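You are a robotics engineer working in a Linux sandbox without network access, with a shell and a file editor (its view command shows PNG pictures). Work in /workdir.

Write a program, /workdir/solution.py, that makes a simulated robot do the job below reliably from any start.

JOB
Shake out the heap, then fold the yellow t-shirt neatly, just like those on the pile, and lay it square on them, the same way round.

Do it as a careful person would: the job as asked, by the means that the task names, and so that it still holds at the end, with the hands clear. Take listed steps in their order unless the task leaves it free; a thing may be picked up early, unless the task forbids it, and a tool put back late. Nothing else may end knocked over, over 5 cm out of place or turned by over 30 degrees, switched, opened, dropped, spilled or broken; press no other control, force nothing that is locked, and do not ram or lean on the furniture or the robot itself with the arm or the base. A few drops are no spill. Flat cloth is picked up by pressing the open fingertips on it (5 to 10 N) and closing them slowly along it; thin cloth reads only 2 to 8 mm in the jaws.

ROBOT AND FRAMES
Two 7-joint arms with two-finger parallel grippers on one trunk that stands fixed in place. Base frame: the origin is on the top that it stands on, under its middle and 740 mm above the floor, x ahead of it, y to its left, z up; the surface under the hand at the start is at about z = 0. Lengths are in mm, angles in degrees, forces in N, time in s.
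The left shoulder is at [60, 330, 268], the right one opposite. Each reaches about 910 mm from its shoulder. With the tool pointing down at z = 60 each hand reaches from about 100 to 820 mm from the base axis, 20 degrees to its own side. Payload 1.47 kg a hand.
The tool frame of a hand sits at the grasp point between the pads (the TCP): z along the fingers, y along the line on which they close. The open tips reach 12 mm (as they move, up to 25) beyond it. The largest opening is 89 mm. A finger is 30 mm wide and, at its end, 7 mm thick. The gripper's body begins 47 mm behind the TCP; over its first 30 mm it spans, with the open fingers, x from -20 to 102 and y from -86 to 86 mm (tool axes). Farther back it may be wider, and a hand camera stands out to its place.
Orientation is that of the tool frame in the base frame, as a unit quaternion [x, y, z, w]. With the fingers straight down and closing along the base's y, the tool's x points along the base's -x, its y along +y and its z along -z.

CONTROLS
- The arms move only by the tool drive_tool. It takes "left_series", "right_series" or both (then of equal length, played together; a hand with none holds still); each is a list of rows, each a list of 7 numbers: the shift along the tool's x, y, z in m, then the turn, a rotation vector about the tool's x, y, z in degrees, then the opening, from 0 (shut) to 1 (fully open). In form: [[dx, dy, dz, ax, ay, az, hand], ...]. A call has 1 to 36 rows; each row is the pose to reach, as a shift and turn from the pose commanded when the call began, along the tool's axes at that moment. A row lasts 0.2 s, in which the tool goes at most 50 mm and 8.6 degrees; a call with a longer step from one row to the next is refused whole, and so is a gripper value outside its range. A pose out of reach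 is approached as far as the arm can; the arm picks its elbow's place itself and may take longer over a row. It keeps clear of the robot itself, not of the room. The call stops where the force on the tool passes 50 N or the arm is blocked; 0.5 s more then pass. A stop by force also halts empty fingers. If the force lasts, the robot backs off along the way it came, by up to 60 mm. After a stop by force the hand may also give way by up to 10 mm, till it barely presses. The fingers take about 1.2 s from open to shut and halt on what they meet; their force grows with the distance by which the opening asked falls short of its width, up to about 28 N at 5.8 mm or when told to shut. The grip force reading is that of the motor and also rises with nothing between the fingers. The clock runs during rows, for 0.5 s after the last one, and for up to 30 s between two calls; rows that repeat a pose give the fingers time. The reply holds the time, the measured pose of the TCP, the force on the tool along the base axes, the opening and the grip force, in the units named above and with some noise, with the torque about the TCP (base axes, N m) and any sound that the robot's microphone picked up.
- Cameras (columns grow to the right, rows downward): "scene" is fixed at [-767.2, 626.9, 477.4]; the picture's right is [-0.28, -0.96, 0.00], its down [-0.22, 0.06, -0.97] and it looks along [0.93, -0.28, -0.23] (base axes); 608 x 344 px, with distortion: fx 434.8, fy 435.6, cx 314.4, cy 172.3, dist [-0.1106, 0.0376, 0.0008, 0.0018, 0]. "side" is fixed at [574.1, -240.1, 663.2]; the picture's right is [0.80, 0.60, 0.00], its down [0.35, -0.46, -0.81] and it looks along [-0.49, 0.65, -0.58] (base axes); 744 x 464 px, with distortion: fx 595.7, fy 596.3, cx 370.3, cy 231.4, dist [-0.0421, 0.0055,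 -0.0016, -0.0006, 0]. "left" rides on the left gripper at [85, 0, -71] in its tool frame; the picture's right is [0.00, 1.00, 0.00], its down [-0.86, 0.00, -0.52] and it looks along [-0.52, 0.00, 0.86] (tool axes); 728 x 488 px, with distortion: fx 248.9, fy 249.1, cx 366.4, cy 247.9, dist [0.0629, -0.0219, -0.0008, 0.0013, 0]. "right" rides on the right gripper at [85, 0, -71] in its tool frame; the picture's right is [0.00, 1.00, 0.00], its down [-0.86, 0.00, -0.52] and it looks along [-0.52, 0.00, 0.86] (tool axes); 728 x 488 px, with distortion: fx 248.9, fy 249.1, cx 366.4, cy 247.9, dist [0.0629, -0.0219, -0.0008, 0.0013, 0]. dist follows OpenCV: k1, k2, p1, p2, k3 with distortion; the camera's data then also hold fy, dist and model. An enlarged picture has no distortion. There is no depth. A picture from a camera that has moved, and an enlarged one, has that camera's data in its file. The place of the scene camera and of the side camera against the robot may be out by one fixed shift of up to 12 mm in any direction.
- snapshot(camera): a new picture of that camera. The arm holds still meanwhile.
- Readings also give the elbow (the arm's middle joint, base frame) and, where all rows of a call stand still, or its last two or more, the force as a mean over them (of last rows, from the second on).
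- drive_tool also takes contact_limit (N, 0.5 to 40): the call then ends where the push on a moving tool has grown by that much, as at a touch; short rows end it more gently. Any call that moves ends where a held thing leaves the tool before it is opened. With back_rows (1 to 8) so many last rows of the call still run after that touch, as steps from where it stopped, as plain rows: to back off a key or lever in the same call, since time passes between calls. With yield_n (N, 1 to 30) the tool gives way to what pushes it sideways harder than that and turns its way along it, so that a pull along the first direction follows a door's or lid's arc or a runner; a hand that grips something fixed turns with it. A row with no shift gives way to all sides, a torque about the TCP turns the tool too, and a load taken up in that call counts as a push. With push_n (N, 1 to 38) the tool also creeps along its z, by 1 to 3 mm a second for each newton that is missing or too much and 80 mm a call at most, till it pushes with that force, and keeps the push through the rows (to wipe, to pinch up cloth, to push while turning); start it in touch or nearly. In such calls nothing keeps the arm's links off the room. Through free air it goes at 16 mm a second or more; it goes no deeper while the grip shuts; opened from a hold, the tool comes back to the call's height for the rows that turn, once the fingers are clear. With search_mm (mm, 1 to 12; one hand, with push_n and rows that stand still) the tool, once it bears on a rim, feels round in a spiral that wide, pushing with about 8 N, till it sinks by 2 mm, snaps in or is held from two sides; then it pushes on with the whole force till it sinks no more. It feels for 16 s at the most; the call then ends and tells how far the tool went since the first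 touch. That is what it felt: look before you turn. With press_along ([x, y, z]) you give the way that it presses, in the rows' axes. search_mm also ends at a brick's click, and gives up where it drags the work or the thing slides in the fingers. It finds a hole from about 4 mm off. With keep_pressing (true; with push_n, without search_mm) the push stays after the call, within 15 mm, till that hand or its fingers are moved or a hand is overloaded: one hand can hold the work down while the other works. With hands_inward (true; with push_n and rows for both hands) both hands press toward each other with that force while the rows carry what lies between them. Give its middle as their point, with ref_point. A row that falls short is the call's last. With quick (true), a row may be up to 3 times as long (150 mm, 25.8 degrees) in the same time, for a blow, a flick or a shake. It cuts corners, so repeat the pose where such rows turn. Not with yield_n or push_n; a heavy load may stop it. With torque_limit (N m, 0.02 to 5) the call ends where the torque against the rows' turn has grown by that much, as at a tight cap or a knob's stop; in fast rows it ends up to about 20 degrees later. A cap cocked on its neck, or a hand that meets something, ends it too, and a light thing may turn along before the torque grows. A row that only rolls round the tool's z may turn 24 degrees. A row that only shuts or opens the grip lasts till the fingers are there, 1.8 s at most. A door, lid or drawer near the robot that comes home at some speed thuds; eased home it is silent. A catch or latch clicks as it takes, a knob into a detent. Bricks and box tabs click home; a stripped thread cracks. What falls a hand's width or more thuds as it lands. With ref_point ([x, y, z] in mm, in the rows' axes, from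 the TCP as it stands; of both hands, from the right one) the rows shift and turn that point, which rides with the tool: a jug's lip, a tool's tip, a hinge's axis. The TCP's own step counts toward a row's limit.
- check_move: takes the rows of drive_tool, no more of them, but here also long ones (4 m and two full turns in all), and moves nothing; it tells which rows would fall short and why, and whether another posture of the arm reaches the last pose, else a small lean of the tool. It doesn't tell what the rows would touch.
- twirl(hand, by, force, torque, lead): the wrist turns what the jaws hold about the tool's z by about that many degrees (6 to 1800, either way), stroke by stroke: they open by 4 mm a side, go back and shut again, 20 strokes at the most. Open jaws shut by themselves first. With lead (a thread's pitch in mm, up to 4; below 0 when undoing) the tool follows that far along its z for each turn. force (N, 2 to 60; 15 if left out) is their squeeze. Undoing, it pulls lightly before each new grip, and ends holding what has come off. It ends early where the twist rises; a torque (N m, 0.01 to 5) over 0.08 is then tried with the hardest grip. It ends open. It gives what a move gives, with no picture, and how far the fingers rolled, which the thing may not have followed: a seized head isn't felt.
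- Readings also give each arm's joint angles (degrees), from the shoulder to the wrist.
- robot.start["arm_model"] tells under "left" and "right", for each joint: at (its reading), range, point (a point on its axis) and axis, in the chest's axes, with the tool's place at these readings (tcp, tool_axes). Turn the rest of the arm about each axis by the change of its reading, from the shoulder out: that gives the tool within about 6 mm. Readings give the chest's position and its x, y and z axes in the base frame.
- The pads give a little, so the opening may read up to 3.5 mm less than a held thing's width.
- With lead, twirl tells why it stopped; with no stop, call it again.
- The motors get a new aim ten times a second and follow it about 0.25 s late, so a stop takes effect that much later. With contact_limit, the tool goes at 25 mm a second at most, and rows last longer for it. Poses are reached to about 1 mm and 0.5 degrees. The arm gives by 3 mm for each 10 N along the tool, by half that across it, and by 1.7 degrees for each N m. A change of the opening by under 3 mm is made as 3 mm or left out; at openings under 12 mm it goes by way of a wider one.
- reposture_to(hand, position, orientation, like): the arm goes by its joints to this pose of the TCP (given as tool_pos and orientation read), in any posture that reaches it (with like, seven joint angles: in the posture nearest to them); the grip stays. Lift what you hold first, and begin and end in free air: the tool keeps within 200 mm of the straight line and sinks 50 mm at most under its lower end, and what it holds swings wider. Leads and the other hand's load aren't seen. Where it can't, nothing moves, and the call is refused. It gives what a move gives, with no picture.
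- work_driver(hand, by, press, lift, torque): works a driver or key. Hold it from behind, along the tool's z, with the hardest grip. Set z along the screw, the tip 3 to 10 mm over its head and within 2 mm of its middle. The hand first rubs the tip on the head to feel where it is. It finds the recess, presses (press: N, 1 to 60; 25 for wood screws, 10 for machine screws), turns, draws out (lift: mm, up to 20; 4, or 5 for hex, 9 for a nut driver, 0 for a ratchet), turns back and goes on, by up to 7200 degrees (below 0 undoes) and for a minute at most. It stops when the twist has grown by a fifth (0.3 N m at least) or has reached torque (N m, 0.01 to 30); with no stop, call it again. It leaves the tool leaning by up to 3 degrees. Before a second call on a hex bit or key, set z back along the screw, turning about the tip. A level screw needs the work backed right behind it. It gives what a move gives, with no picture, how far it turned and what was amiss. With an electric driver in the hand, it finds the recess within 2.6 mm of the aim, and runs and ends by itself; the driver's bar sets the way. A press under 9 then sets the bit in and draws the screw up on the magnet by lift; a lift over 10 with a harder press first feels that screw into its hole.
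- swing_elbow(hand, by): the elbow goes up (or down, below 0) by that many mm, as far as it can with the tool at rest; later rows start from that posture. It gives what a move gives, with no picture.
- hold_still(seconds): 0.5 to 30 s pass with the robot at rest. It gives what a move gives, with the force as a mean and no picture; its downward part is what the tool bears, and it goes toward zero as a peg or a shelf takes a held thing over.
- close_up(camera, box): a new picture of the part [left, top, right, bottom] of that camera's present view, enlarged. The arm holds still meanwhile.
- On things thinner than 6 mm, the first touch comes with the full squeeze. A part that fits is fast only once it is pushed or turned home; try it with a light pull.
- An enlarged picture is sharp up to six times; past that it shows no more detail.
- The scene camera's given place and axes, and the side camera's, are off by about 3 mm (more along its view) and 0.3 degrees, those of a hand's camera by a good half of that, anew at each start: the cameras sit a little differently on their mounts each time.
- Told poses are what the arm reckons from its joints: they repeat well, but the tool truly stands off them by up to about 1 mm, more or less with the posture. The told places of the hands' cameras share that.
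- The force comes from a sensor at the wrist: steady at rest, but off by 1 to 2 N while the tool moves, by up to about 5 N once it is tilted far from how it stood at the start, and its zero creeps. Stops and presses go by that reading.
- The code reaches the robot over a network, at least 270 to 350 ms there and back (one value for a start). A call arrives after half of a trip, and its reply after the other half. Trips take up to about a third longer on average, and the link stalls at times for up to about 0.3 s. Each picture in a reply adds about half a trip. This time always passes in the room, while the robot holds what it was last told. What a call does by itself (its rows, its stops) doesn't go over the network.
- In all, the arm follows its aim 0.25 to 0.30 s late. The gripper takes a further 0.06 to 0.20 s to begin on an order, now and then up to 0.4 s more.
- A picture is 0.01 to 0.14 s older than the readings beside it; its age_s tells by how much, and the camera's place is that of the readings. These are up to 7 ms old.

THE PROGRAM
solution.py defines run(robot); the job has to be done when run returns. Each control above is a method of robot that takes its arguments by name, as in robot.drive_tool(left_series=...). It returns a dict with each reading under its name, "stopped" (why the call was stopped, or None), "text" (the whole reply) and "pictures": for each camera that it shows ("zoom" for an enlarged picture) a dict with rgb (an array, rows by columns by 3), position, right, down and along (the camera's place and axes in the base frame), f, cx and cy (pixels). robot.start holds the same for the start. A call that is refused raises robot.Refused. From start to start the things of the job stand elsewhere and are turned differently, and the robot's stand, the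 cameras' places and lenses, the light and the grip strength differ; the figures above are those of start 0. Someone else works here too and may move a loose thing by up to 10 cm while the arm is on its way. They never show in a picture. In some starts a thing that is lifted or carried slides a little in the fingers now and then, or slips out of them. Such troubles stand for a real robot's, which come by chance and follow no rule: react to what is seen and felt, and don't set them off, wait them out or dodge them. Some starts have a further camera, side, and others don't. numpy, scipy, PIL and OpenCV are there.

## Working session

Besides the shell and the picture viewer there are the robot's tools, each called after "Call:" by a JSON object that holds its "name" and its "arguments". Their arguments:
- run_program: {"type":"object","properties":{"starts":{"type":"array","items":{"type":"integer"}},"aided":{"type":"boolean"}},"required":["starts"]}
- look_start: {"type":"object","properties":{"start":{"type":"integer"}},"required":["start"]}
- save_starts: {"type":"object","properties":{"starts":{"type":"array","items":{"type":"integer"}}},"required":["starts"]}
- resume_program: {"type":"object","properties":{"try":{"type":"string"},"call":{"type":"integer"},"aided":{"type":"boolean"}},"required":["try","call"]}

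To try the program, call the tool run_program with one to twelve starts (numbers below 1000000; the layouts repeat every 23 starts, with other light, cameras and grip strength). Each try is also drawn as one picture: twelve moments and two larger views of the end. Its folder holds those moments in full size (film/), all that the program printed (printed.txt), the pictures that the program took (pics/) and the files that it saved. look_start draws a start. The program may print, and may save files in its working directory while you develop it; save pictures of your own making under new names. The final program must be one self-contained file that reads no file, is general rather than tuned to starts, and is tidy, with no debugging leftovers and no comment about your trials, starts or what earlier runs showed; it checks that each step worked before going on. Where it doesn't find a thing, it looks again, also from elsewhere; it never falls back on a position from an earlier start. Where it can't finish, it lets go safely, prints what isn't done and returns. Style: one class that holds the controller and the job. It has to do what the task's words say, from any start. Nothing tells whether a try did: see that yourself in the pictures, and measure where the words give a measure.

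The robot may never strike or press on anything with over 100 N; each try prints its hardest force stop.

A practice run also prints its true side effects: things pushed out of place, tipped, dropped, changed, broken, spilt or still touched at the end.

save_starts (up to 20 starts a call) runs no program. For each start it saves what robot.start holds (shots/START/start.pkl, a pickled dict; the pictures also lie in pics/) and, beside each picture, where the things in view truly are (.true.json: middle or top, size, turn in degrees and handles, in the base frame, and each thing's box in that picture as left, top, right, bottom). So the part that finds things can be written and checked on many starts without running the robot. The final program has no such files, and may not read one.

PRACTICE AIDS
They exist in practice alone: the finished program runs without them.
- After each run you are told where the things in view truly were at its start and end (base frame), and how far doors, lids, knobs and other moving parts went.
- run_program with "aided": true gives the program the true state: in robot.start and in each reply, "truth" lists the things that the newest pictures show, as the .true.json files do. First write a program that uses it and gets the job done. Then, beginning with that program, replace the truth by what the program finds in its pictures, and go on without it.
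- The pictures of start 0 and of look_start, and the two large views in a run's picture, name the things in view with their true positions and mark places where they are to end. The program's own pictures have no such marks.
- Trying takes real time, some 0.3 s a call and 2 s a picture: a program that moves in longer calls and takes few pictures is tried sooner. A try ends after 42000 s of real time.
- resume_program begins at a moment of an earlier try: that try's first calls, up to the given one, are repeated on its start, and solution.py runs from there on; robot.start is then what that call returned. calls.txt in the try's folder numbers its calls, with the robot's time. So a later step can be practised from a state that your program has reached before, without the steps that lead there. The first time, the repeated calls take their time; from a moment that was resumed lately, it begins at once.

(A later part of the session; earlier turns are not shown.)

```bash
cd /workdir; sed -n 850,1245p src/core.py
```

```text
    # ---------------------------------------------------------------- shaking out

    def pair_effort(self, pair):
        """How hard it is for both hands together to take a pair {hand: corner}."""
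        if abs(wrap(bearing(pair[LEFT].point - pair[RIGHT].point) - 80)) > 105:
            return np.inf
        grips = self.ridge_grips(pair)
        poses = self.plan(grips, level=True)
        return max(self.choose_lean(hand, grips[hand], poses[OTHER[hand]], True)[1] for hand in HANDS)

    def choose_hem(self, stitching, corners, least):
        """The hem's corners {hand: corner} if they show, so that the shirt lands on its face if it can."""
        rated = [(*self.hem_odds(stitching, *ends), ends) for ends in itertools.permutations(corners, 2)]
        odds, face_up, ends = max(rated, key=lambda rating: rating[0], default=(-np.inf, False, None))
        self.note("hem odds", odds=max(odds, -9), up=face_up)
        if odds < least:
            return None
        ends = ends if face_up else ends[::-1]
        pairs = dict(zip(HANDS, ends)), dict(zip(HANDS, ends[::-1]))
        return next((pair for pair in pairs if self.pair_effort(pair) < 110), None)

    def choose_pair(self, corners):
        """The two corners {hand: corner} best to hang the shirt from, if any."""
        held = [corner for corner in corners if corner.held]
        if len(self.last_held) == 1 and held:
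            lowest = max(corners, key=lambda corner: length(corner.point - held[0].point))
            if length(lowest.point - held[0].point) > SHIRT_LENGTH:
                lowest.chance = max(lowest.chance, 0.35)
        best = 0.0, None
        for left, right in itertools.permutations(corners, 2):
            span = length(left.point - right.point)
            worse, better = sorted((left.chance, right.chance))
            if span < 200 or worse < 0.3 or left.held and right.held:
                continue
            pair = {LEFT: left, RIGHT: right}
            effort = self.pair_effort(pair)
            score = worse + better / 3 - (span > 400) / 4 - (effort / 90)**2
            if score > best[0] and effort < 100:
                best = score, pair
        return best[1]

    def choose_corner(self, corners):
        """A corner in easy reach that hung free the last time, if there is one."""
        def worth(corner):
            effort = self.choose_lean(LEFT, self.single_grip(corner.grip), level=True)[1]
            away = min((length(corner.point - point) for point, _ in self.last_held), default=0)
            return corner.chance - corner.held + away / 1000 - (effort / 90)**2

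        best = max(corners, key=worth, default=None)
        return best if best and worth(best) > -0.3 else None

    def shoulder_pair(self, frame):
        points = to_frame(frame, self.outline)[:, ::-1]
        grips = {hand: spot(frame, self.edge(points, [115 * side], -1)[0] + 22, 112 * side, 0)
                 for hand, side in SIDE.items()}
        return {hand: SimpleNamespace(point=grip[:2], grip=grip, chance=0.0) for hand, grip in grips.items()}

    def ridge_grips(self, pair):
        way = 80 + wrap(bearing(pair[LEFT].point - pair[RIGHT].point) - 80)
        cameras = way + np.array([0, -45, 45, -90, 90])
        return self.choose_grips({hand: (pair[hand].grip, cameras) for hand in HANDS})

    def pinch_pair(self, pair):
        """Pinch two corners; return the cameras' headings for when the ridge lies across the site."""
        grips = self.ridge_grips(pair)
        self.pinch(grips, opening=36)
        turn = wrap(self.site[2] + 90 - bearing(pair[LEFT].point - pair[RIGHT].point))
        return {hand: min(grips[hand][2] + turn, self.site[2] + 90) for hand in HANDS}

    def single_grip(self, point):
        return self.choose_grips({LEFT: (point, (0, 30, -30, 60, -60, 90, -90))})[LEFT]

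    def heap_middle(self):
        depths = cv2.distanceTransform(self.shirt.astype(np.uint8), cv2.DIST_L2, 5)[self.shirt]
        points = np.c_[self.pixels(self.shirt), 0 * depths]
        room = [box_gap(box, points) for box in self.obstacles + [self.pile]]
        room += [*(self.table_end - points[:, :2]).T]
        room += [4 * length(points[:, :2] - point) for point in self.missed]
        return points[(depths + np.minimum(np.min(room, axis=0), 90)).argmax()]

    def shake_heap(self, point):
        """Lift the shirt at a point, shake it and draw it out."""
        self.pinch({LEFT: self.single_grip(point)}, opening=50, heaped=True)
        self.move(self.lifted(300), {LEFT: (spot(self.site, 390, 25, 500), (0, 0), 0)})
        self.shake()
        self.move({LEFT: (spot(self.site, 400, 25, 400),)}, {LEFT: (spot(self.site, 10, -60, 30),)})
        self.last_held = [(self.tip(LEFT)[:2], 0.0)]
        self.release()

    def shake_by_corner(self, corner):
        """Hang the shirt from one corner, shake it and draw it out at full length."""
        self.pinch({LEFT: self.single_grip(corner.grip)})
        self.move(self.lifted(200), {LEFT: (spot(self.site, -10, -150, 560), (0, 0), 0)})
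        self.shake()
        self.move({LEFT: (spot(self.site, -30, -160, 510),)}, {LEFT: (spot(self.site, 90, -50, 410),)},
                  {LEFT: (spot(self.site, 415, 55, 20),)})
        self.last_held = [(self.tip(LEFT)[:2], max(0.85 * corner.chance, 0.32))]
        self.release({LEFT: heading(self.site[2])})

    def shake_by_pair(self, pair, most=440):
        """Hang the shirt from two corners, shake it and lay it down toward the robot."""
        cameras = self.pinch_pair(pair)
        span = min(length(self.tip(LEFT) - self.tip(RIGHT)), 400)

        def across(u, z, shift=0):
            sides = {LEFT: min(shift + span / 2, 155 + u / 4), RIGHT: shift - span / 2}
            return {hand: (spot(self.site, u, v, z), (0, 0), cameras[hand]) for hand, v in sides.items()}

        self.move(self.lifted(200), across(320, 460, 20))
        span = self.stretch(most)
        self.shake()
        self.move(across(410, 450, 30), across(405, 410, 30), across(280, 285, 20),
                  across(np.interp(span, (240, 400), (20, 95)), 25), pace=40)
        trust = 0.85 if span > 230 else 0.3
        self.last_held = [(self.tip(hand)[:2], trust * pair[hand].chance) for hand in HANDS]
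        self.release({hand: -heading(self.site[2]) for hand in HANDS})

    def shake_by_hem(self, pair):
        """Hang the shirt from the hem's corners, shake it and lay it flat on the site, collar first."""
        cameras = self.pinch_pair(pair)
        span = length(pair[LEFT].grip - pair[RIGHT].grip) - 4

        def across(u, z, lean=0):
            return {hand: (spot(self.site, u, SIDE[hand] * span / 2, z),
                           lean * heading(self.site[2]), cameras[hand]) for hand in HANDS}

        self.move(self.lifted(70), across(190, 310), across(100, 485, -10))
        if span < HEM_WIDTH - 56:
            span = self.stretch(HEM_WIDTH - 42)
        self.shake()
        self.move(across(-15, 425, -20), across(20, 370, -15), across(350, 62), pace=35)
        self.move(across(393, 10, 10), pace=20)
        self.last_held = [(self.tip(hand)[:2], 0.7 * max(pair[hand].chance, 0.5)) for hand in HANDS]
        self.release({hand: heading(self.site[2]) for hand in HANDS})

    def pinch_side(self, frame, size, side):
        """Pinch the flat shirt at the hem and the sleeve of one side; return where, as (u, |v|)."""
        points = to_frame(frame, self.outline) * (1, side)
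        grips = self.choose_grips({
            hand: (spot(frame, u, side * (self.edge(points, [u], 1)[0] - 15), 0), frame[2] + np.array(turns))
            for hand, u, turns in ((LEFT, size - 28, [0, 30]), (RIGHT, 92, [0, 15]))})
        self.pinch(grips, opening=36, slide={hand: -14 * side * heading(frame[2] + 90) for hand in HANDS})
        return {hand: to_frame(frame, self.tip(hand)[:2]) * (1, side) for hand in HANDS}

    def turn_over(self, frame, size):
        """Hang the flat shirt from its right side and lay it on its face."""
        holds = self.pinch_side(frame, size, -1)
        across = heading(self.site[2] + 90)

        def along(v, z, slope, lean=0):
            """The hem's corner at v and z; the sleeve farther out along cloth of that slope."""
            return {hand: (spot(self.site, u - 5, v + (out - holds[LEFT][1]) * heading(slope)[0],
                                z + (out - holds[LEFT][1]) * heading(slope)[1]), lean * across, self.site[2])
                    for hand, (u, out) in holds.items()}

        self.move(along(-110, 90, 160), along(-50, 230, 110), along(-80, 430, 90))
        self.shake()
        self.move(along(-178, 350, 90), along(-150, 290, 80), along(30, 130, 40, -10), pace=35)
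        self.move(along(holds[LEFT][1] + 4, 12, 0, -15), pace=25)
        self.last_held = [(self.tip(LEFT)[:2], 0.9)]
        self.release({hand: across for hand in HANDS})

    def shake_once(self, frame, size, flaw, done):
        """Shake the shirt in the way that suits how it lies after the shakes done; name that way."""
        if not self.last_held:
            self.shake_heap(self.heap_middle())
            return "heap"
        laid_out = flaw < (3 if done[-1] in ("hem", "side") else 1.2)
        if laid_out and flaw < 2.2 and self.shirt_print:
            self.turn_over(frame, size)
            return "side"
        stitching = self.find_stitching()
        corners = self.find_corners(stitching)
        self.note("corners", corners=corners, hem="", stitching=stitching)
        hem_failed = done[-1] == "hem" and (laid_out or done[-2] == "hem")
        least_odds = 2 if laid_out or done[-1] == "hem" else -0.7
        if not hem_failed and (pair := self.choose_hem(stitching, corners, least_odds)):
            self.shake_by_hem(pair)
            return "hem"
        if laid_out:
            self.shake_by_pair(self.shoulder_pair(frame), most=0)
            return "shoulders"
        if pair := self.choose_pair(corners):
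            self.shake_by_pair(pair)
        elif corner := self.choose_corner(corners):
            self.shake_by_corner(corner)
        else:
            self.shake_heap(self.heap_middle())
        return "corners"

    def spread(self):
        """Shake the shirt out until it lies flat on its face; return its frame and length."""
        done = [None, None]
        for _ in range(40):
            self.look()
            frame, size, flaw = self.measure_flat()
            leeway = (1 + 0.15 * done.count("shoulders")) * (1 if done[-1] == "hem" else 0.55)
            if flaw < leeway and not self.shirt_print:
                return frame, size
            try:
                done.append(self.shake_once(frame, size, flaw, done))
            except self.Setback as setback:
                done.append(None)
                self.recover(setback)
        raise self.Setback("the shirt would not lie flat")

    # ---------------------------------------------------------------- folding

    def fold_side(self, frame, size, side, half):
        """Peel one side with its sleeve over, low, so that the fold rolls in to half a width."""
        holds = self.pinch_side(frame, size, side)
        outward = side * heading(frame[2] + 90)
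        # The bend takes up cloth, and fingers set askew hold it further in.
        folds = {hand: half + bend + askew * (self.aim[hand][1] - frame[2])
                 for hand, bend, askew in ((LEFT, 1, 0.1), (RIGHT, -2, 0.3))}

        def peeled(part, z, lean):
            return {hand: (spot(frame, u, side * (v - 2 * part * (v - folds[hand])), z), lean * outward)
                    for hand, (u, v) in holds.items()}

        self.move(peeled(0.04, 26, 10), peeled(0.2, 42, 30), peeled(0.45, 48, 45), peeled(0.7, 45, 50),
                  peeled(0.92, 34, 50), peeled(1, 18, 45), pace=20)
        self.release({hand: -outward for hand in HANDS})

    def check_side(self, frame, size, side, half):
        self.look()
        edge = side * self.edge(to_frame(frame, self.outline), np.linspace(60, size - 25, 14), side)
        self.note("edges", side=side, edge=edge)
        if np.abs(edge - half).max() > 22:
            raise self.Setback("a side did not fold in straight")

    def measure_strip(self, frame):
        """Frame (collar to hem) and length of the shirt with its sides turned in."""
        points = to_frame(frame, self.outline)
        low, high = points[:, 0].min(), points[:, 0].max()
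        stations = np.linspace(low + 50, high - 25, 12)
        left, right = (self.edge(points, stations, side) for side in (1, -1))
        self.note("strip", low=low, high=high, left=left, right=right)
        slope, offset = np.polyfit(stations, (left + right) / 2, 1)
        origin = to_base(frame, (low, offset + slope * low))
        return np.append(origin, frame[2] + bearing((1, slope))), high - low

    def fold_in_half(self, frame, top):
        """Lift the collar end with both flaps and lay it over the hem, so that the top layer is that long."""
        points = to_frame(frame, self.outline)
        ahead = heading(frame[2])
        inward = {hand: -side * heading(frame[2] + 90) for hand, side in SIDE.items()}
        wishes = {}
        for hand, side in SIDE.items():
            u, v = points[(side * points[:, 1] - 0.9 * points[:, 0]).argmax()]
            wishes[hand] = (spot(frame, u + 9, side * max(side * v - 12, 66), 0),
                            frame[2] + side * np.array([70, 55]), 7 * inward[hand])
        self.pinch(self.choose_grips(wishes), opening=46, slide={hand: 21 * ahead for hand in HANDS})
        holds = {hand: to_frame(frame, self.tip(hand)[:2]) for hand in HANDS}

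        def across(collar, z, lean, way):
            return {hand: (spot(frame, collar + way * u, v, z), 7 * inward[hand] - lean * ahead)
                    for hand, (u, v) in holds.items()}

        self.move(across(-10, 60, 5, 1), across(-28, 140, 10, 1), across(-38, 200, 10, 1), pace=30)
        collar = 2 * top + 36 - HEM_DRAG
        self.move(across(collar - 160, 180, 20, -1), across(collar - 102, 148, 27, -1),
                  across(collar - 46, 94, 33, -1), across(collar - 14, 50, 40, -1), pace=30)
        self.move(across(collar - 5, 24, 42, -1), pace=12)
        self.release({hand: ahead for hand in HANDS})

    def fold(self, frame, size):
        """Turn both sides in, flatten the sleeves and fold the strip in half."""
        top, width = 2 * self.pile[1] + (10, -2)
        for side in (-1, 1):
            self.fold_side(frame, size, side, width / 2)
            self.check_side(frame, size, side, width / 2)
        strip, size = self.measure_strip(frame)
        self.pat(strip, [(u, v) for v, way in ((-55, 1), (0, -1), (55, 1)) for u in (165, 130, 95)[::way]]
                 + [(size - 30, v) for v in (50, -50)])
        self.fold_in_half(strip, top)

    # ---------------------------------------------------------------- stacking

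    def square_up(self, outline, way):
        """Frame and half sizes of a folded shirt by the run of its sides, and how far anything juts."""
        frame, half = self.rectangle(outline, way)
        for _ in range(3):
            points = to_frame(frame, outline)
            along, across = np.linspace(-0.75, 0.55, 12) * half[0], np.linspace(-0.6, 0.6, 9) * half[1]
            left, right = (self.edge(points, along, side) for side in (1, -1))
            near = self.edge(points[:, ::-1], across, -1)
            tilt = (np.polyfit(along, left + right, 1)[0] - np.polyfit(across, near, 1)[0]) / 3
            low = np.array([np.median(near), np.median(right)])
            high = np.array([points[:, 0].max(), np.median(left)])
            frame = np.append(to_base(frame, (low + high) / 2), frame[2] + bearing((1, tilt)))
            half = (high - low) / 2
        return frame, half, (np.abs(to_frame(frame, outline)) - half).max()

    def measure_package(self, leeway):
        """Frame (fold to collar) and half sizes of the folded shirt, and its print in that frame."""
        picture = self.look(height=12)
        mark = self.print_near(picture, 22, self.outline.mean(axis=0), 80)
        if mark is None:
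            raise self.Setback("the folded shirt does not show its print")
        frame, half, jut = self.square_up(self.outline, mark[2])
        mark = np.append(to_frame(frame, mark[:2]), wrap(mark[2] - frame[2]))
        misfit = 2 * (half - self.pile[1]) - (7, 2)
        flaws = dict(length=abs(misfit[0]) / 20, width=abs(misfit[1]) / 20, jut=jut / 15,
                     fill=(1 - self.shirt.sum() / (4 * half.prod())) / 0.13,
                     middle=abs(mark[1]) / 18, turn=abs(mark[2]) / 11)
        self.note("package", frame=frame, size=2 * half, mark=mark, **flaws)
        if max(flaws.values()) > leeway:
            raise self.Setback("the shirt is not folded like those on the pile")
        return frame, half, mark

    def stack(self, frame, half):
        """Carry the folded shirt by its sides, near the fold, and lay it on the pile, collar first."""
        self.follow_pile(self.photograph_pile(self.pile[0]), least=4)
        pile, _, height = self.pile
        pile = np.append(to_base(pile, (9, -1)), pile[2])
        station = 78 - half[0]
        points = to_frame(frame, self.outline)
        edges = {hand: abs(self.edge(points, [station], SIDE[hand])[0]) for hand in HANDS}
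        inward = {hand: -SIDE[hand] * heading(frame[2] + 90) for hand in HANDS}
        grips = self.choose_grips({hand: (spot(frame, station, side * (edges[hand] - 4), 0),
                                          frame[2] - side * np.array([0, 20]), 15 * inward[hand])
                                   for hand, side in SIDE.items()})
        self.pinch(grips, opening=48, slide={hand: 20 * inward[hand] for hand in HANDS})
        holds = {hand: to_frame(frame, self.tip(hand)[:2]) for hand in HANDS}
        turns = {hand: self.aim[hand][1] - frame[2] for hand in HANDS}

        def over(place, ahead, z, slack=0):
            return {hand: (spot(place, u + ahead, v - SIDE[hand] * slack, z),
                           -15 * SIDE[hand] * heading(place[2] + 90), place[2] + turns[hand])
                    for hand, (u, v) in holds.items()}

        self.move(over(frame, 5, 70, 1), over(frame, 20, height + 150, 2), pace=25)
        self.on_pile = True
        self.move(over(pile, 75, height + 150, 2), pace=30)
        self.move(over(pile, 75, height + 115, 2), over(pile, 40, height + 75, 1),
                  over(pile, 0, height + 42), over(pile, -22, height + 26), pace=15)
        self.move(over(pile, 0, height + 20, -2), pace=10)
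        self.release({hand: SIDE[hand] * heading(pile[2] + 90) for hand in HANDS}, opening=32)
        self.pat(pile, [(u, v) for v, way in ((-55, 1), (0, -1), (55, 1))
                        for u in (36, -4, -44, -94)[::way]], height)

    def check_stack(self, mark):
        """See that the shirt's print lies where it belongs and that nothing juts over the pile."""
        pile, half, height = self.pile
        picture = self.photograph_pile(pile)
        seen = self.print_near(picture, height + 28, pile, 80)
        blobs = self.blobs(self.cloth_mask(self.top_view(picture, height + 18)), 20000)
        if seen is None or not blobs:
            raise self.Setback("the shirt does not lie face up on the pile")
        points = to_frame(pile, blobs[0])
        jut = np.r_[points.max(axis=0) - half, -points.min(axis=0) - half] - 5
        shift, turn = to_frame(pile, seen[:2]) - mark[:2], wrap(seen[2] - pile[2] - mark[2])
        self.note("placed", jut=jut, shift=shift, turn=turn)
        if jut.max() > 22 or length(shift) > 20 or abs(turn) > 10:
            raise self.Setback("the shirt does not lie square on the pile")

    # ---------------------------------------------------------------- the job

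    def take_back(self):
        """Lift a shirt that went on the pile badly off it again."""
        pile, _, height = self.pile
        if not self.find_shirt(self.photograph(pile[0] + 60, pile[1] - 150), 4):
            self.shake_heap(spot(pile, 0, 0, height))
        self.on_pile = False

    def attempt(self, leeway):
        if self.on_pile:
            self.take_back()
        self.fold(*self.spread())
        frame, half, mark = self.measure_package(leeway)
        self.stack(frame, half)
        self.check_stack(mark)

    def run(self):
        try:
            self.survey()
            for leeway in np.linspace(1, 1.5, 6):
                try:
                    self.attempt(leeway)
                    print("The shirt lies folded on the pile.")
                    return
                except self.Setback as setback:
                    self.recover(setback)
            print("Not done: the shirt does not lie neatly folded on the pile.")
        except self.Setback as setback:
            print(f"Not done, the shirt is not on the pile: {setback}.")


def run(robot):
    ShirtFolder(robot).run()
```

```bash
cd /workdir; cat src/dev.py; echo ------; cat src/t4.py; echo ------; cat mk.sh; echo ------; cat tools/fake.py; echo -----; cat tools/ed.py; ls tools; ls runs | tail -30
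```

```text
# ------------------------------------------------------------------ development wrapper
import time, os, traceback, pickle
def fmt(v):
    if isinstance(v,(tuple,list)) and any(isinstance(a,np.ndarray) for a in v): return '('+' '.join(fmt(a) for a in v)+')'
    if isinstance(v,dict): return '{'+' '.join(f'{k[0] if k in HANDS else k}:{fmt(a)}' for k,a in v.items())+'}'
    try:
        a=np.array(v,float); return str(np.round(a).astype(int).tolist()).replace(' ','') if a.ndim else f'{float(a):.1f}'
    except Exception: return str(v)
class Dev(ShirtFolder):
    def __init__(s,robot):
        s.t0=time.time(); s.n=0; s.k=0; s.f=open('log.txt','w'); s.im=None; super().__init__(robot)
    def out(s,t): s.f.write(f"[{s.n} {s.state['time_s']:.0f}s r{time.time()-s.t0:.0f}] {t}\n"); s.f.flush()
    def note(s,what,**v):
        if what=='corners':
            if s.im is not None:
                P=lambda p:tuple(np.round(np.asarray(p[:2])-MAP_CORNER).astype(int).tolist())
                for q in s.outline[v['stitching']>0.04]: cv2.circle(s.im,P(q),2,(255,0,255),-1)
                for c in v['corners']: cv2.circle(s.im,P(c.point),int(2+16*c.chance),(0,0,0) if c.held else (255,255,255),2)
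                s.flush()
            return s.out('# corners '+' '.join(f"{fmt(c.point)}{c.chance:.2f}{'*'*c.held}" for c in v['corners'] if c.chance>.1)+f" hem={v['hem']}")
        s.out('# '+what+' '+' '.join(f'{k}={fmt(a)}' for k,a in v.items()))
    def call(s,control,**a):
        s.n+=1
        try: r=super().call(control,**a)
        except s.Setback as e: s.show(control+' !! '+str(e)); raise
        if control not in('close_up','snapshot'):
            extra=' '.join(k for k in a if k in('quick','push_n','contact_limit'))
            txt=' | '.join(l[:160] for l in r['text'].split('\n') if 'reach' in l[:150] or 'sound' in l[:30] or 'heard' in l[:60])
            s.show(control[:5]+' '+extra+' '+(r.get('stopped') or '')[:90]+txt)
        return r
    def show(s,t):
        st=s.state
        s.out('  '+' '.join(f"{h[0]}{fmt(s.tip(h))}t{np.degrees(np.arccos(min(1,-s.pose(h)[1].apply([0,0,1])[2]))):.0f} F{length(st[h+'_contact_force']):.0f} w{s.width(h)}" for h in HANDS)+' '+' '.join(fmt(st[h+'_joint angles']) for h in HANDS)+' '+t)
    def truth(s):
        t=s.state.get('truth'); t=t.get('things',[]) if isinstance(t,dict) else t or []
        for x in t:
            if x['name']=='yellow t-shirt' and s.im is not None:
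                for c,col in zip(x['own_corners']+[x['neck']],[(0,0,255)]*2+[(255,0,0)]*2+[(0,160,0)]): cv2.drawMarker(s.im,tuple(np.round(np.array(c[:2])-MAP_CORNER).astype(int).tolist()),col,1,10,2)
                s.flush()
            if x['name']=='yellow t-shirt': s.note('truth',own=x['own_corners'],neck=x['neck'],open=str(x['lies_open']),top=x['top_z'])
            if x['name'].startswith('folded') and x['centre'][2]>20: s.note('truepile',c=x['centre'],yaw=x['yaw']+90)
    def photograph(s,*a,**k):
        p=super().photograph(*a,**k); s.last=p; return p
    def draw(s,tag,height=4,outline=True):
        s.flush(); v=s.top_view(s.last,height); s.im=np.ascontiguousarray(np.clip(v*170,0,255).astype(np.uint8)[:,:,::-1]); s.k+=1; s.tag=f'v{s.k:02d}_{tag}'
        P=lambda p:np.round(np.asarray(p)-MAP_CORNER).astype(np.int32)
        for fr,half,h in s.obstacles+([s.pile] if s.pile else []): cv2.polylines(s.im,[P(to_base(fr,half*[(1,1),(1,-1),(-1,-1),(-1,1)]))],True,(255,0,0),1)
        if s.site is not None: cv2.polylines(s.im,[P(to_base(s.site,[(0,55),(40,140),(415,157),(415,-157),(40,-140),(0,-55)]))],True,(255,255,0),1)
        s.flush()
    def flush(s):
        if s.im is None: return
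        y=int(s.table_end[1]) if np.isfinite(s.table_end[1]) else 730
        if 'end' in s.tag: y+=70
        im=np.ascontiguousarray(s.im[max(y-780+400,0):y+350,100:730].transpose(1,0,2)[::-1,::-1]); cv2.imwrite(s.tag+'.jpg',im,[1,92])
    def look(s,*a,**k):
        p=super().look(*a,**k); s.draw('look',*a,**k); s.note('look '+s.tag,area=s.shirt.sum()/1000,print=s.shirt_print); s.truth()
        pickle.dump({k:v for k,v in p.items() if k!='balanced'}|{'pile':s.pile,'site':s.site,'obst':s.obstacles,'end':s.table_end,'pp':s.pile_print,'held':s.last_held},open(s.tag+'.pkl','wb')); return p
    def pinch(s,grips,*a,**k):
        s.note('pinch',g=grips)
        if s.im is not None:
            for h,g in grips.items():
                c=g[0][:2]-MAP_CORNER; d=heading(g[2]+90)*k.get('opening',40)/2
                cv2.line(s.im,tuple(np.round(c-d).astype(int).tolist()),tuple(np.round(c+d).astype(int).tolist()),(0,200,0) if h==LEFT else (255,0,255),3)
            s.flush()
        return super().pinch(grips,*a,**k)
    def recover(s,e): s.note('setback '+str(e)); return super().recover(e)
    def survey(s):
        super().survey(); s.note('survey',end=s.table_end,pile=s.pile,mark=s.pile_print,site=s.site,obst=' '.join(fmt(o) for o in s.obstacles)); s.truth(); s.draw('pile',s.pile[2])
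def _wrap(name):
    def f(s,*a,**k):
        s.note('>> '+name); return getattr(ShirtFolder,name)(s,*a,**k)
    setattr(Dev,name,f)
for _n in dir(ShirtFolder):
    if _n!='shake_once' and _n.startswith(('pat','back_off','take_back','shake_','turn_','fold_','set_','stack','carry','mend')): _wrap(_n)
def variant(tag):
    for k in range(50):
        try: os.mkdir(f'/workdir/exp/claims/{tag}_{k}'); return k
        except FileExistsError: pass
def script(d): d.run()
def run(robot):
    d=Dev(robot)
    try: script(d)
    except Exception: d.out(traceback.format_exc()); print(traceback.format_exc().strip().split('\n')[-1][-80:])
    d.out('end')
def load(d,path):
    p=pickle.load(open('/workdir/runs/'+path+'_look.pkl','rb')); d.pile,d.site,d.obstacles,d.table_end,d.pile_print,d.last_held=p['pile'],p['site'],p['obst'],p['end'],p['pp'],p['held']
def filming(d,cams=('left','scene'),split=True,size=170):
    """take pictures after every drive call (and every stop of a move)"""
    call,move=d.call,d.move; d.shots=0; d.film=True
    def shoot():
        d.shots+=1; c=(d.tip(RIGHT)+d.tip(LEFT))/2 if d.focus is None else d.focus; ims=[]
        for cam in cams:
            if cam in HANDS: p=call('close_up',camera=cam,box=[114,60,614,394])['pictures']['zoom']
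            else:
                q=d.robot.start['pictures'].get(cam) if not hasattr(d,'cams') else d.cams.get(cam)
                if q is None: d.cams=getattr(d,'cams',{}); q=d.cams[cam]=call('snapshot',camera=cam)['pictures'][cam]
                r=np.array([q['right'],q['down'],q['along']])@(np.array(c)-q['position']); x,y=q['cx']+q['f']*r[0]/r[2],q['cy']+q['f']*r[1]/r[2]; h=q['f']*size/r[2]; H,W=q['rgb'].shape[:2]
                x=np.clip(x,1.5*h,W-1.5*h); y=np.clip(y,h,H-h)
                p=call('close_up',camera=cam,box=[int(max(x-1.5*h,0)),int(max(y-h,0)),int(min(x+1.5*h,W)),int(min(y+h,H))])['pictures']['zoom']
            ims.append(cv2.resize(p['rgb'][:,:,::-1],(390,260),interpolation=cv2.INTER_AREA))
        im=np.ascontiguousarray(np.vstack(ims)); cv2.putText(im,str(d.shots),(3,16),0,0.6,(0,0,255),2); cv2.imwrite(f'f{d.shots:02d}.jpg',im); d.note(f'shot {d.shots}')
    def call2(control,**a):
        r=call(control,**a)
        if control=='drive_tool' and d.film and min(d.tip(h)[2] for h in HANDS)<getattr(d,"zfilm",400) and (d.held or d.washeld): shoot()
        d.washeld=3 if d.held else max(d.washeld-1,0)
        return r
    def move2(*stops,**k):
        if split and d.film and d.held:
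            for s in stops: r=move(s,**k)
            return r
        return move(*stops,**k)
    d.call,d.move,d.washeld,d.focus=call2,move2,0,None
def side_view(d,c,name,size=170):
    d.park(RIGHT); d.shots=getattr(d,'shots',0)+1
    d.cams=getattr(d,'cams',{}); q=d.cams.get('scene')
    if q is None: q=d.cams['scene']=d.call('snapshot',camera='scene')['pictures']['scene']
    r=np.array([q['right'],q['down'],q['along']])@(np.array(c)-q['position']); x,y=q['cx']+q['f']*r[0]/r[2],q['cy']+q['f']*r[1]/r[2]; h=q['f']*size/r[2]/1.5; H,W=q['rgb'].shape[:2]
    x=np.clip(x,1.5*h,W-1.5*h); y=np.clip(y,h,H-h)
    p=d.call('close_up',camera='scene',box=[int(max(x-1.5*h,0)),int(max(y-h,0)),int(min(x+1.5*h,W)),int(min(y+h,H))])['pictures']['zoom']
    im=np.ascontiguousarray(cv2.resize(p['rgb'][:,:,::-1],(390,260),interpolation=cv2.INTER_AREA)); cv2.putText(im,name,(3,16),0,0.6,(0,0,255),2); cv2.imwrite(f'f{d.shots:02d}.jpg',im)
------
CAP=8800
def script(d):
    once,package,check=d.shake_once,d.measure_package,d.check_stack
    def once2(*a):
        if time.time()-d.t0>CAP: raise KeyError('cap')
        return once(*a)
    def package2(*a):
        try: return package(*a)
        finally: side_view(d,[*d.outline.mean(0),20],'package')
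    def check2(*a):
        try: return check(*a)
        finally: d.draw('end',d.pile[2]+18,False); d.truth(); side_view(d,[*d.pile[0][:2],40],'pile')
    d.shake_once,d.measure_package,d.check_stack=once2,package2,check2
    d.run()
------
#!/bin/sh
cd /workdir; cat src/core.py src/dev.py $1 > solution.py; python3 -c "import ast;ast.parse(open('solution.py').read())"
------
import sys,time; sys.path.insert(0,'/workdir/tools')
from off import *
from layouts import things
class Fake(Dummy):
    def __init__(s,n):
        super().__init__(n); s.st={k:v for k,v in s.start.items() if k!='pictures'}; s.time=0
    def reposture_to(s,hand,position,orientation,like):
        s.st=dict(s.st); s.st[hand+'_tool_pos']=position; s.st[hand+'_orientation']=orientation; s.st['stopped']=None; s.hook('repo',like); return s.st
    def hold_still(s,seconds): return s.st
    def swing_elbow(s,**k): return s.st
    def drive_tool(s,quick=False,**k):
        s.st=dict(s.st); s.st['stopped']=None
        st0=dict(s.st); n=len(k.get('left_series',k.get('right_series'))); assert n<=36
        for i in range(n):
            for h in HANDS:
                if h+'_series' not in k: continue
                row=np.array(k[h+'_series'][i]); prev=np.array(k[h+'_series'][i-1]) if i else np.zeros(7); m=3 if quick else 1
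                assert length(row[:3]-prev[:3])<=0.05*m and np.degrees((Rotation.from_rotvec(prev[3:6],degrees=True).inv()*Rotation.from_rotvec(row[3:6],degrees=True)).magnitude())<=8.6*m
                r=Rotation.from_quat(st0[h+'_orientation'])
                s.st[h+'_tool_pos']=(st0[h+'_tool_pos']+r.apply(row[:3]*1000)).tolist(); s.st[h+'_orientation']=(r*Rotation.from_rotvec(row[3:6],degrees=True)).as_quat().tolist(); s.st[h+'_gripper_width']=max(4,row[6]*89)
            s.time+=0.2; s.hook('push' if 'push_n' in k else 'row',None)
        s.time+=0.9
        return s.st
FLAT=[(0,52),(14,0),(0,-52),(35,-135),(70,-185),(160,-178),(150,-146),(415,-157),(415,157),(150,146),(160,178),(70,185),(35,135)]
def dense(P):
    P=np.array(P,float); return np.concatenate([np.linspace(a,b,int(length(a-b))+2) for a,b in zip(P,np.roll(P,-1,0))])
def setup(n):
    r=Fake(n); f=ShirtFolder(r); t=things(n); p=t['folded yellow t-shirt top']; fy=t['label feeder']['centre'][1]
    f.table_end=np.array([715,fy+642.]); f.pile=(np.array([*p['centre'][:2],p['yaw']+90]),np.array([108,90.]),36); f.pile_print=f.pile[0]
    f.obstacles=[(np.array([526,fy-20,0.]),np.array([60,80.]),78),(np.array([498,fy-20,0.]),np.array([60,58.]),78),(np.array([327,fy-260,0.]),np.array([97,170.]),8)]
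    f.site=f.choose_site(); f.follow_pile=lambda *a,**k:None; f.find_dragged_hem=lambda fr:250
    def photo(x,y,box=None):
        f.park(RIGHT); f.travel({LEFT:f.goal(LEFT,(x-62,y,380),(12,0),0)})
    f.photograph=photo
    return r,f,t
def shape(f,P,frame=None):
    f.outline=np.round(to_base(f.site if frame is None else frame,dense(P))).astype(np.int32); f.shirt=f.paint(f.outline)
def trial(n,only=None,verbose=False):
    r,f,t=setup(n); rec=[]
    def hook(kind,like):
        f.state=r.st; S={h:f.spheres(h,*f.pose(h)) for h in HANDS}; row={'kind':kind}
        for h in HANDS:
            c,reach=S[h]; tip,rot=f.pose(h); z=rot.apply([0,0,1]); q=f.posture(h,tip,rot)
            own=(length(c[0,FINGERS:HAND_PARTS,None]-c[0,None,-4:])-RADII[-4:]-RADII[FINGERS:HAND_PARTS,None]).min()
            row[h]=dict(tip=tip,lean=np.degrees(np.arccos(min(1,-z[2]))),to=bearing(z),side=np.degrees(np.arcsin(abs(rot.apply([0,1,0])[2]))),room=f.room_gaps(c)[0,FINGERS:HAND_PARTS].min(),elbow=f.room_gaps(c)[0,ELBOW],own=own,reach=reach[0],j6=q[5],j7=abs(q[6]))
        row['apart']=(length(S[LEFT][0][0][:,None]-S[RIGHT][0][0])-RADII-RADII[:,None]).min(); rec.append(row)
    r.hook=hook; print(n,'site',fmt(f.site),'pile',fmt(f.pile[0]))
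    hem=lambda u,w:{h:to_base(f.site,(u,SIDE[h]*w)) for h in HANDS}
    c=np.array([*t['yellow t-shirt']['centre'][:2],0]); strip=[(0,52),(14,0),(0,-52),(20,-90),(415,-90),(415,90),(20,90)]
    pk=np.append(to_base(f.site,(230,0)),f.site[2])
    from types import SimpleNamespace as NS
    def pair(a,b):
        a,b=to_base(f.site,a),to_base(f.site,b); d=(a-b)/length(a-b)
        return {LEFT:NS(point=a,grip=np.append(a-20*d,0),chance=1),RIGHT:NS(point=b,grip=np.append(b+20*d,0),chance=1)}
    acts=[('heap',[(90,90),(-90,90),(-90,-90),(90,-90)],c,lambda:f.shake_heap(f.heap_middle())),('tip',FLAT,None,lambda:f.shake_by_corner(pair((380,20),(0,0))[LEFT])),('diag',FLAT,None,lambda:f.shake_by_pair(pair((440,55),(-20,-60)))),
     ('slv',FLAT,None,lambda:f.shake_by_pair(pair((10,170),(300,-20)))),('hemL',FLAT,None,lambda:f.shake_by_hem(pair((320,160),(10,160)))),('hemR',FLAT,None,lambda:f.shake_by_hem(pair((320,-160),(10,-160)))),('hemN',FLAT,None,lambda:f.shake_by_hem(pair((0,157),(0,-157)))),('hem',FLAT,None,lambda:f.shake_by_hem(pair((415,157),(415,-157)))),('turn',FLAT,None,lambda:f.turn_over(f.site,415)),
     ('right',FLAT,None,lambda:f.fold_side(f.site,425,-1,91)),('left',FLAT,None,lambda:f.fold_side(f.site,425,1,91)),('half',strip,None,lambda:f.fold_in_half(f.site,229)),
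     ('stack',[(112,94),(112,-94),(-112,-94),(-112,94)],pk,lambda:f.stack(pk,np.array([112,94.])))]
    for name,P,fr,act in acts:
        if only and name not in only: continue
        f.photograph(485,f.site[1]+40); rec.clear(); shape(f,P,fr); t0=time.time(); T=r.time; err=''
        try: act()
        except f.Setback as e: err='!!'+str(e); f.held.clear()
        if not rec: print(name,err); continue
        push=[x for x in rec if x['kind']=='push']
        print(f' {name:5} {r.time-T:2.0f}s cpu{time.time()-t0:.1f} apart{min(x["apart"] for x in rec):4.0f} '+' | '.join(f"room{min(x[h]['room'] for x in rec):4.0f} el{min(x[h]['elbow'] for x in rec):4.0f} reach{min(x[h]['reach'] for x in rec):4.0f}-{max(x[h]['reach'] for x in rec):3.0f} lean{max(x[h]['lean'] for x in rec):3.0f} j6{min(x[h]['j6'] for x in rec):4.0f} j7{max(x[h]['j7'] for x in rec):4.0f} p{push[0][h]['lean'] if push else -1:3.0f}/{push[0][h]['side'] if push else -1:2.0f}" for h in HANDS),err)
        if verbose:
            for x in rec: print('    ',x['kind'],round(x['apart']),*(f"{fmt(x[h]['tip'])} {x[h]['lean']:.0f}>{x[h]['to']:.0f} room{x[h]['room']:.0f} el{x[h]['elbow']:.0f} re{x[h]['reach']:.0f} j6 {x[h]['j6']:.0f}" for h in HANDS))
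if __name__=='__main__':
    ns=[int(a) for a in sys.argv[1].split(',')]
    for n in ns:
        if len(sys.argv)>2 and sys.argv[2]=='site': r,f,t=setup(n); print(n,fmt(f.site),fmt(f.pile[0]),end=' ; ')
        else: trial(n,sys.argv[2].split(',') if len(sys.argv)>2 and sys.argv[2]!='all' else None,len(sys.argv)>3)
-----
import re
def edit(pairs,path='/workdir/src/core.py'):
    s=open(path).read()
    for a,b in pairs:
        assert s.count(a)==1,(s.count(a),a)
        s=s.replace(a,b)
    open(path,'w').write(s)
def method(name,text,path='/workdir/src/core.py',after=None):
    s=open(path).read()
    pat=lambda n: re.search(r'^(    @staticmethod\n)?    def '+n+r'\(.*?(?=^    def |^    @static|^    # -----|^\S)',s,re.S|re.M)
    m=pat(name); text=text.strip('\n')+'\n\n' if text.strip() else ''
    if m:
        if s[m.end()]!=' ': text+='\n'
        s=s[:m.start()]+text+s[m.end():]
    else: m=pat(after); s=s[:m.end()]+text+s[m.end():]
    open(path,'w').write(s)
after.py
c2.py
chain.py
coll.py
corners.py
ed.py
elb.py
ends.py
f.py
fake.py
flat.py
foldrows.py
folds.py
geo.py
hemf.py
kin.py
layouts.py
looks.py
mont.py
mont2.py
off.py
pin.py
pol.py
replay.py
ridge.py
rows.py
s.sh
seq.py
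sheet.py
story.py
top.py
v.py
043_start3
043_start4
043_start5
043_start7
043_start9
044_start6
045_start1
045_start11
045_start13
045_start15
045_start16
045_start17
045_start18
045_start20
045_start21
045_start22
045_start8
045_start9
046_start69
046_start71
046_start72
046_start73
046_start74
046_start75
046_start76
046_start78
046_start79
046_start81
046_start83
046_start88
```

```bash
cd /workdir; cat tools/replay.py; echo -----; cat tools/chain.py; echo ----; cat tools/seq.py; echo ---; python tools/seq.py 046 | cut -c1-260
```

```text
import sys,re; sys.path.insert(0,'/workdir/tools')
from fake import *
def situation(path):
    """fake robot at a logged look"""
    n=int(re.search(r'start(\d+)',path)[1]); r=Fake(7); f=ShirtFolder(r); p=pickle.load(open(f'/workdir/runs/{path}_look.pkl','rb'))
    f.pile,f.site,f.obstacles,f.table_end,f.pile_print,f.last_held=p['pile'],p['site'],p['obst'],np.array([715,p['end'][1]]),p['pp'],p['held']
    f.find_shirt(f.balance(p),4); f.follow_pile=lambda *a,**k:None; f.find_dragged_hem=lambda *a:283; rec=[]
    def photo(x,y,box=None):
        f.park(RIGHT); f.travel({LEFT:f.goal(LEFT,(x-62,y,380),(12,0),0)}); return p
    f.photograph=photo
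    def hook(kind,like):
        f.state=r.st; S={h:f.spheres(h,*f.pose(h)) for h in HANDS}; row={'kind':kind}
        for h in HANDS:
            c,reach=S[h]; tip,rot=f.pose(h); z=rot.apply([0,0,1]); q=f.posture(h,tip,rot); g=f.room_gaps(c)[0]
            own=(length(c[0,FINGERS:HAND_PARTS,None]-c[0,None,-4:])-RADII[-4:]-RADII[FINGERS:HAND_PARTS,None]).min()
            row[h]=dict(tip=tip,lean=np.degrees(np.arccos(min(1,-z[2]))),to=bearing(z),room=g[:HAND_PARTS].min(),elbow=g[ELBOW],own=own,reach=reach[0],j2=q[1],j6=q[5],j7=abs(q[6]))
        d=length(S[LEFT][0][0][:,None]-S[RIGHT][0][0])-RADII-RADII[:,None]
        row['apart']=d.min(); row['hands']=d[:HAND_PARTS,:HAND_PARTS].min(); rec.append(row)
    r.hook=hook; photo(485,f.site[1]+40); rec.clear()
    return f,rec
def show(rec,step=1):
    for x in rec[::step]: print('  ',x['kind'],round(x['apart']),round(x['hands']),*(f"{fmt(x[h]['tip'])} {x[h]['lean']:.0f}>{x[h]['to']:.0f} rm{x[h]['room']:.0f} el{x[h]['elbow']:.0f} own{x[h]['own']:.0f} re{x[h]['reach']:.0f}" for h in HANDS))
def brief(rec):
    if not rec: return ''
    push=[x for x in rec if x['kind']=='push']; m=lambda h,k:min(x[h][k] for x in rec)
    return f"apart{min(x['apart'] for x in rec):4.0f} hands{min(x['hands'] for x in rec):4.0f} elbow{m(LEFT,'elbow'):4.0f} j2{m(LEFT,'j2'):4.0f} "+' | '.join(f"room{m(h,'room'):4.0f} own{m(h,'own'):4.0f} re{m(h,'reach'):4.0f}-{max(x[h]['reach'] for x in rec):3.0f} lean{max(x[h]['lean'] for x in rec):3.0f} p{push[0][h]['lean'] if push else -1:3.0f}" for h in HANDS)
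def strips():
    for d in sorted(glob.glob('/workdir/runs/04[25]_start*')):
        tag=None
        for l in open(d+'/log.txt'):
            m=re.search(r'# look (v\d+)',l)
            if m: tag=m[1]
            if '>> fold_in_half' in l: yield d.split('/')[-1]+'/'+tag
-----
import sys; sys.path.insert(0,"/workdir/tools")
from replay import *
g=ShirtFolder.guard; ref=[]
def guard(s,rows):
    try: g(s,rows)
    except s.Setback as e: ref.append(str(e)+str([fmt(r[0]) for r in rows[-1].values()]))
ShirtFolder.guard=guard
what=sys.argv[1].split(',')
for s in strips():
    if len(sys.argv)>2 and not any(a in s for a in sys.argv[2].split(',')): continue
    d,v=s.split('/'); k=int(v[1:])
    for name in what:
        j={'turn':k-2,'right':k-2,'left':k-2,'half':k,'stack':k+1}[name]
        if not glob.glob(f'/workdir/runs/{d}/v{j:02d}_look.pkl'): continue
        f,rec=situation(f'{d}/v{j:02d}'); ref.clear(); cams=[]
        pinch=f.pinch; f.pinch=lambda grips,**k:(cams.extend(g[2]-f.site[2] for g in grips.values()),pinch(grips,**k))
        if name=='half': f.fold_in_half(f.measure_strip(f.site)[0],229)
        elif name=='stack':
            f.pat=lambda *a:None; f.stack(*f.square_up(f.outline,f.site[2])[:2])
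        elif name=='turn': f.turn_over(*f.measure_flat()[:2])
        else: f.fold_side(*f.measure_flat()[:2],-1 if name=='right' else 1,91)
        print(d[1:3],d[9:].rjust(2),int(f.table_end[1]),name,fmt(cams),brief(rec),*ref)
        if len(sys.argv)>3: show(rec)
----
import sys,re,glob
for d in sorted(glob.glob(f'/workdir/runs/{sys.argv[1]}_start*'),key=lambda d:int(d.split('start')[1])):
    L=open(d+'/log.txt').read().split('\n'); out=[]
    for l in L:
        m=re.search(r'# >> (\w+)',l)
        if m: out.append(m[1].replace('shake_','').replace('by_',''))
        m=re.search(r'open=([\d.]+)',l)
        if m and out and '%' not in out[-1]: out[-1]+=f'{float(m[1])*100:.0f}%'
        m=re.search(r'# setback (.{0,45})',l)
        if m: out.append('!!'+m[1])
    print(d.split('start')[1],re.findall(r'r(\d+)\]',L[-2])[-1:],' '.join(out))
---
69 ['9089'] heap30% corner30% pair50% hem60% hem60% turn_over70% hem !!the fingers closed on nothing  set_down30% corner30% pair40% corner30% corner30% corner40% pair40% pair70% pair60% hem80% pair80% fold_side70% fold_side50% pat fold_in_half30% !!the shirt i
71 ['7440'] heap30% corner40% pair50% hem90% turn_over80% hem90% fold_side70% fold_side50% pat fold_in_half20% !!the shirt is not folded like those on the pil set_down20% corner20% pair40% pair50% hem70% pair60% hem80% turn_over80% pair80% hem90% fold_side70% 
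72 ['8830'] heap20% corner30% pair50% hem50% pair80% hem80% turn_over70% pair80% hem80% fold_side !!stopped in row 14 (left hand): the arm was bl set_down40% pair50% pair60% corner30% pair70% pair50% pair50% hem90% turn_over80% hem80% fold_side60% fold_side50%
73 ['4285'] heap30% corner40% pair40% pair60% pair50% hem90% fold_side70% fold_side50% pat fold_in_half30% stack pat30%
74 ['9017'] heap20% corner30% pair50% corner40% hem70% hem70% pair60% hem70% pair70% pair40% hem50% corner30% corner30% corner30% corner40% corner30% corner30% corner30% corner30% pair50% pair50% pair30% corner30% pair50% corner40% corner30% pair60% corner30% 
75 ['8887'] heap30% corner30% pair60% hem80% pair70% hem80% pair70% hem80% pair80% hem90% fold_side70% fold_side50% pat fold_in_half20% stack !!the left hand fell short  set_down take_back20% corner20% pair40% corner40% pair40% pair60% hem90% turn_over80% pair
76 ['9077'] heap30% corner40% pair50% hem60% pair70% pair50% hem90% turn_over80% pair80% hem80% fold_side70% fold_side50% pat fold_in_half30% !!the shirt is not folded like those on the pil set_down30% corner30% pair40% pair60% hem !!the fingers closed on noth
78 ['6899'] heap30% corner40% pair50% pair50% pair50% hem80% turn_over80% hem80% fold_side !!stopped in row 13 (left hand): the arm was bl set_down40% pair50% hem60% pair80% hem90% turn_over80% hem80% fold_side70% fold_side50% pat fold_in_half30% stack pat30%
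79 ['8021'] heap30% corner40% pair50% pair50% hem90% turn_over80% pair80% hem90% fold_side70% fold_side50% pat fold_in_half30% stack !!the right hand fell short  set_down take_back heap20% corner30% pair70% pair70% pair60% pair50% pair50% hem90% fold_side70% f
81 ['4725'] heap30% corner40% pair50% pair70% pair60% hem90% turn_over80% hem80% fold_side70% fold_side50% pat fold_in_half30% stack pat30%
83 ['5747'] heap30% corner40% pair40% pair70% pair80% hem80% fold_side60% fold_side60% !!a side did not fold in straight  set_down60% pair60% hem80% pair80% hem90% fold_side70% fold_side50% pat fold_in_half30% stack pat30%
88 ['6027'] heap30% corner30% pair50% pair70% hem80% turn_over !!the fingers closed on nothing  set_down40% pair40% pair !!the cloth slipped from the right hand  set_down40% pair50% hem90% fold_side70% fold_side50% pat fold_in_half30% stack pat30%
```

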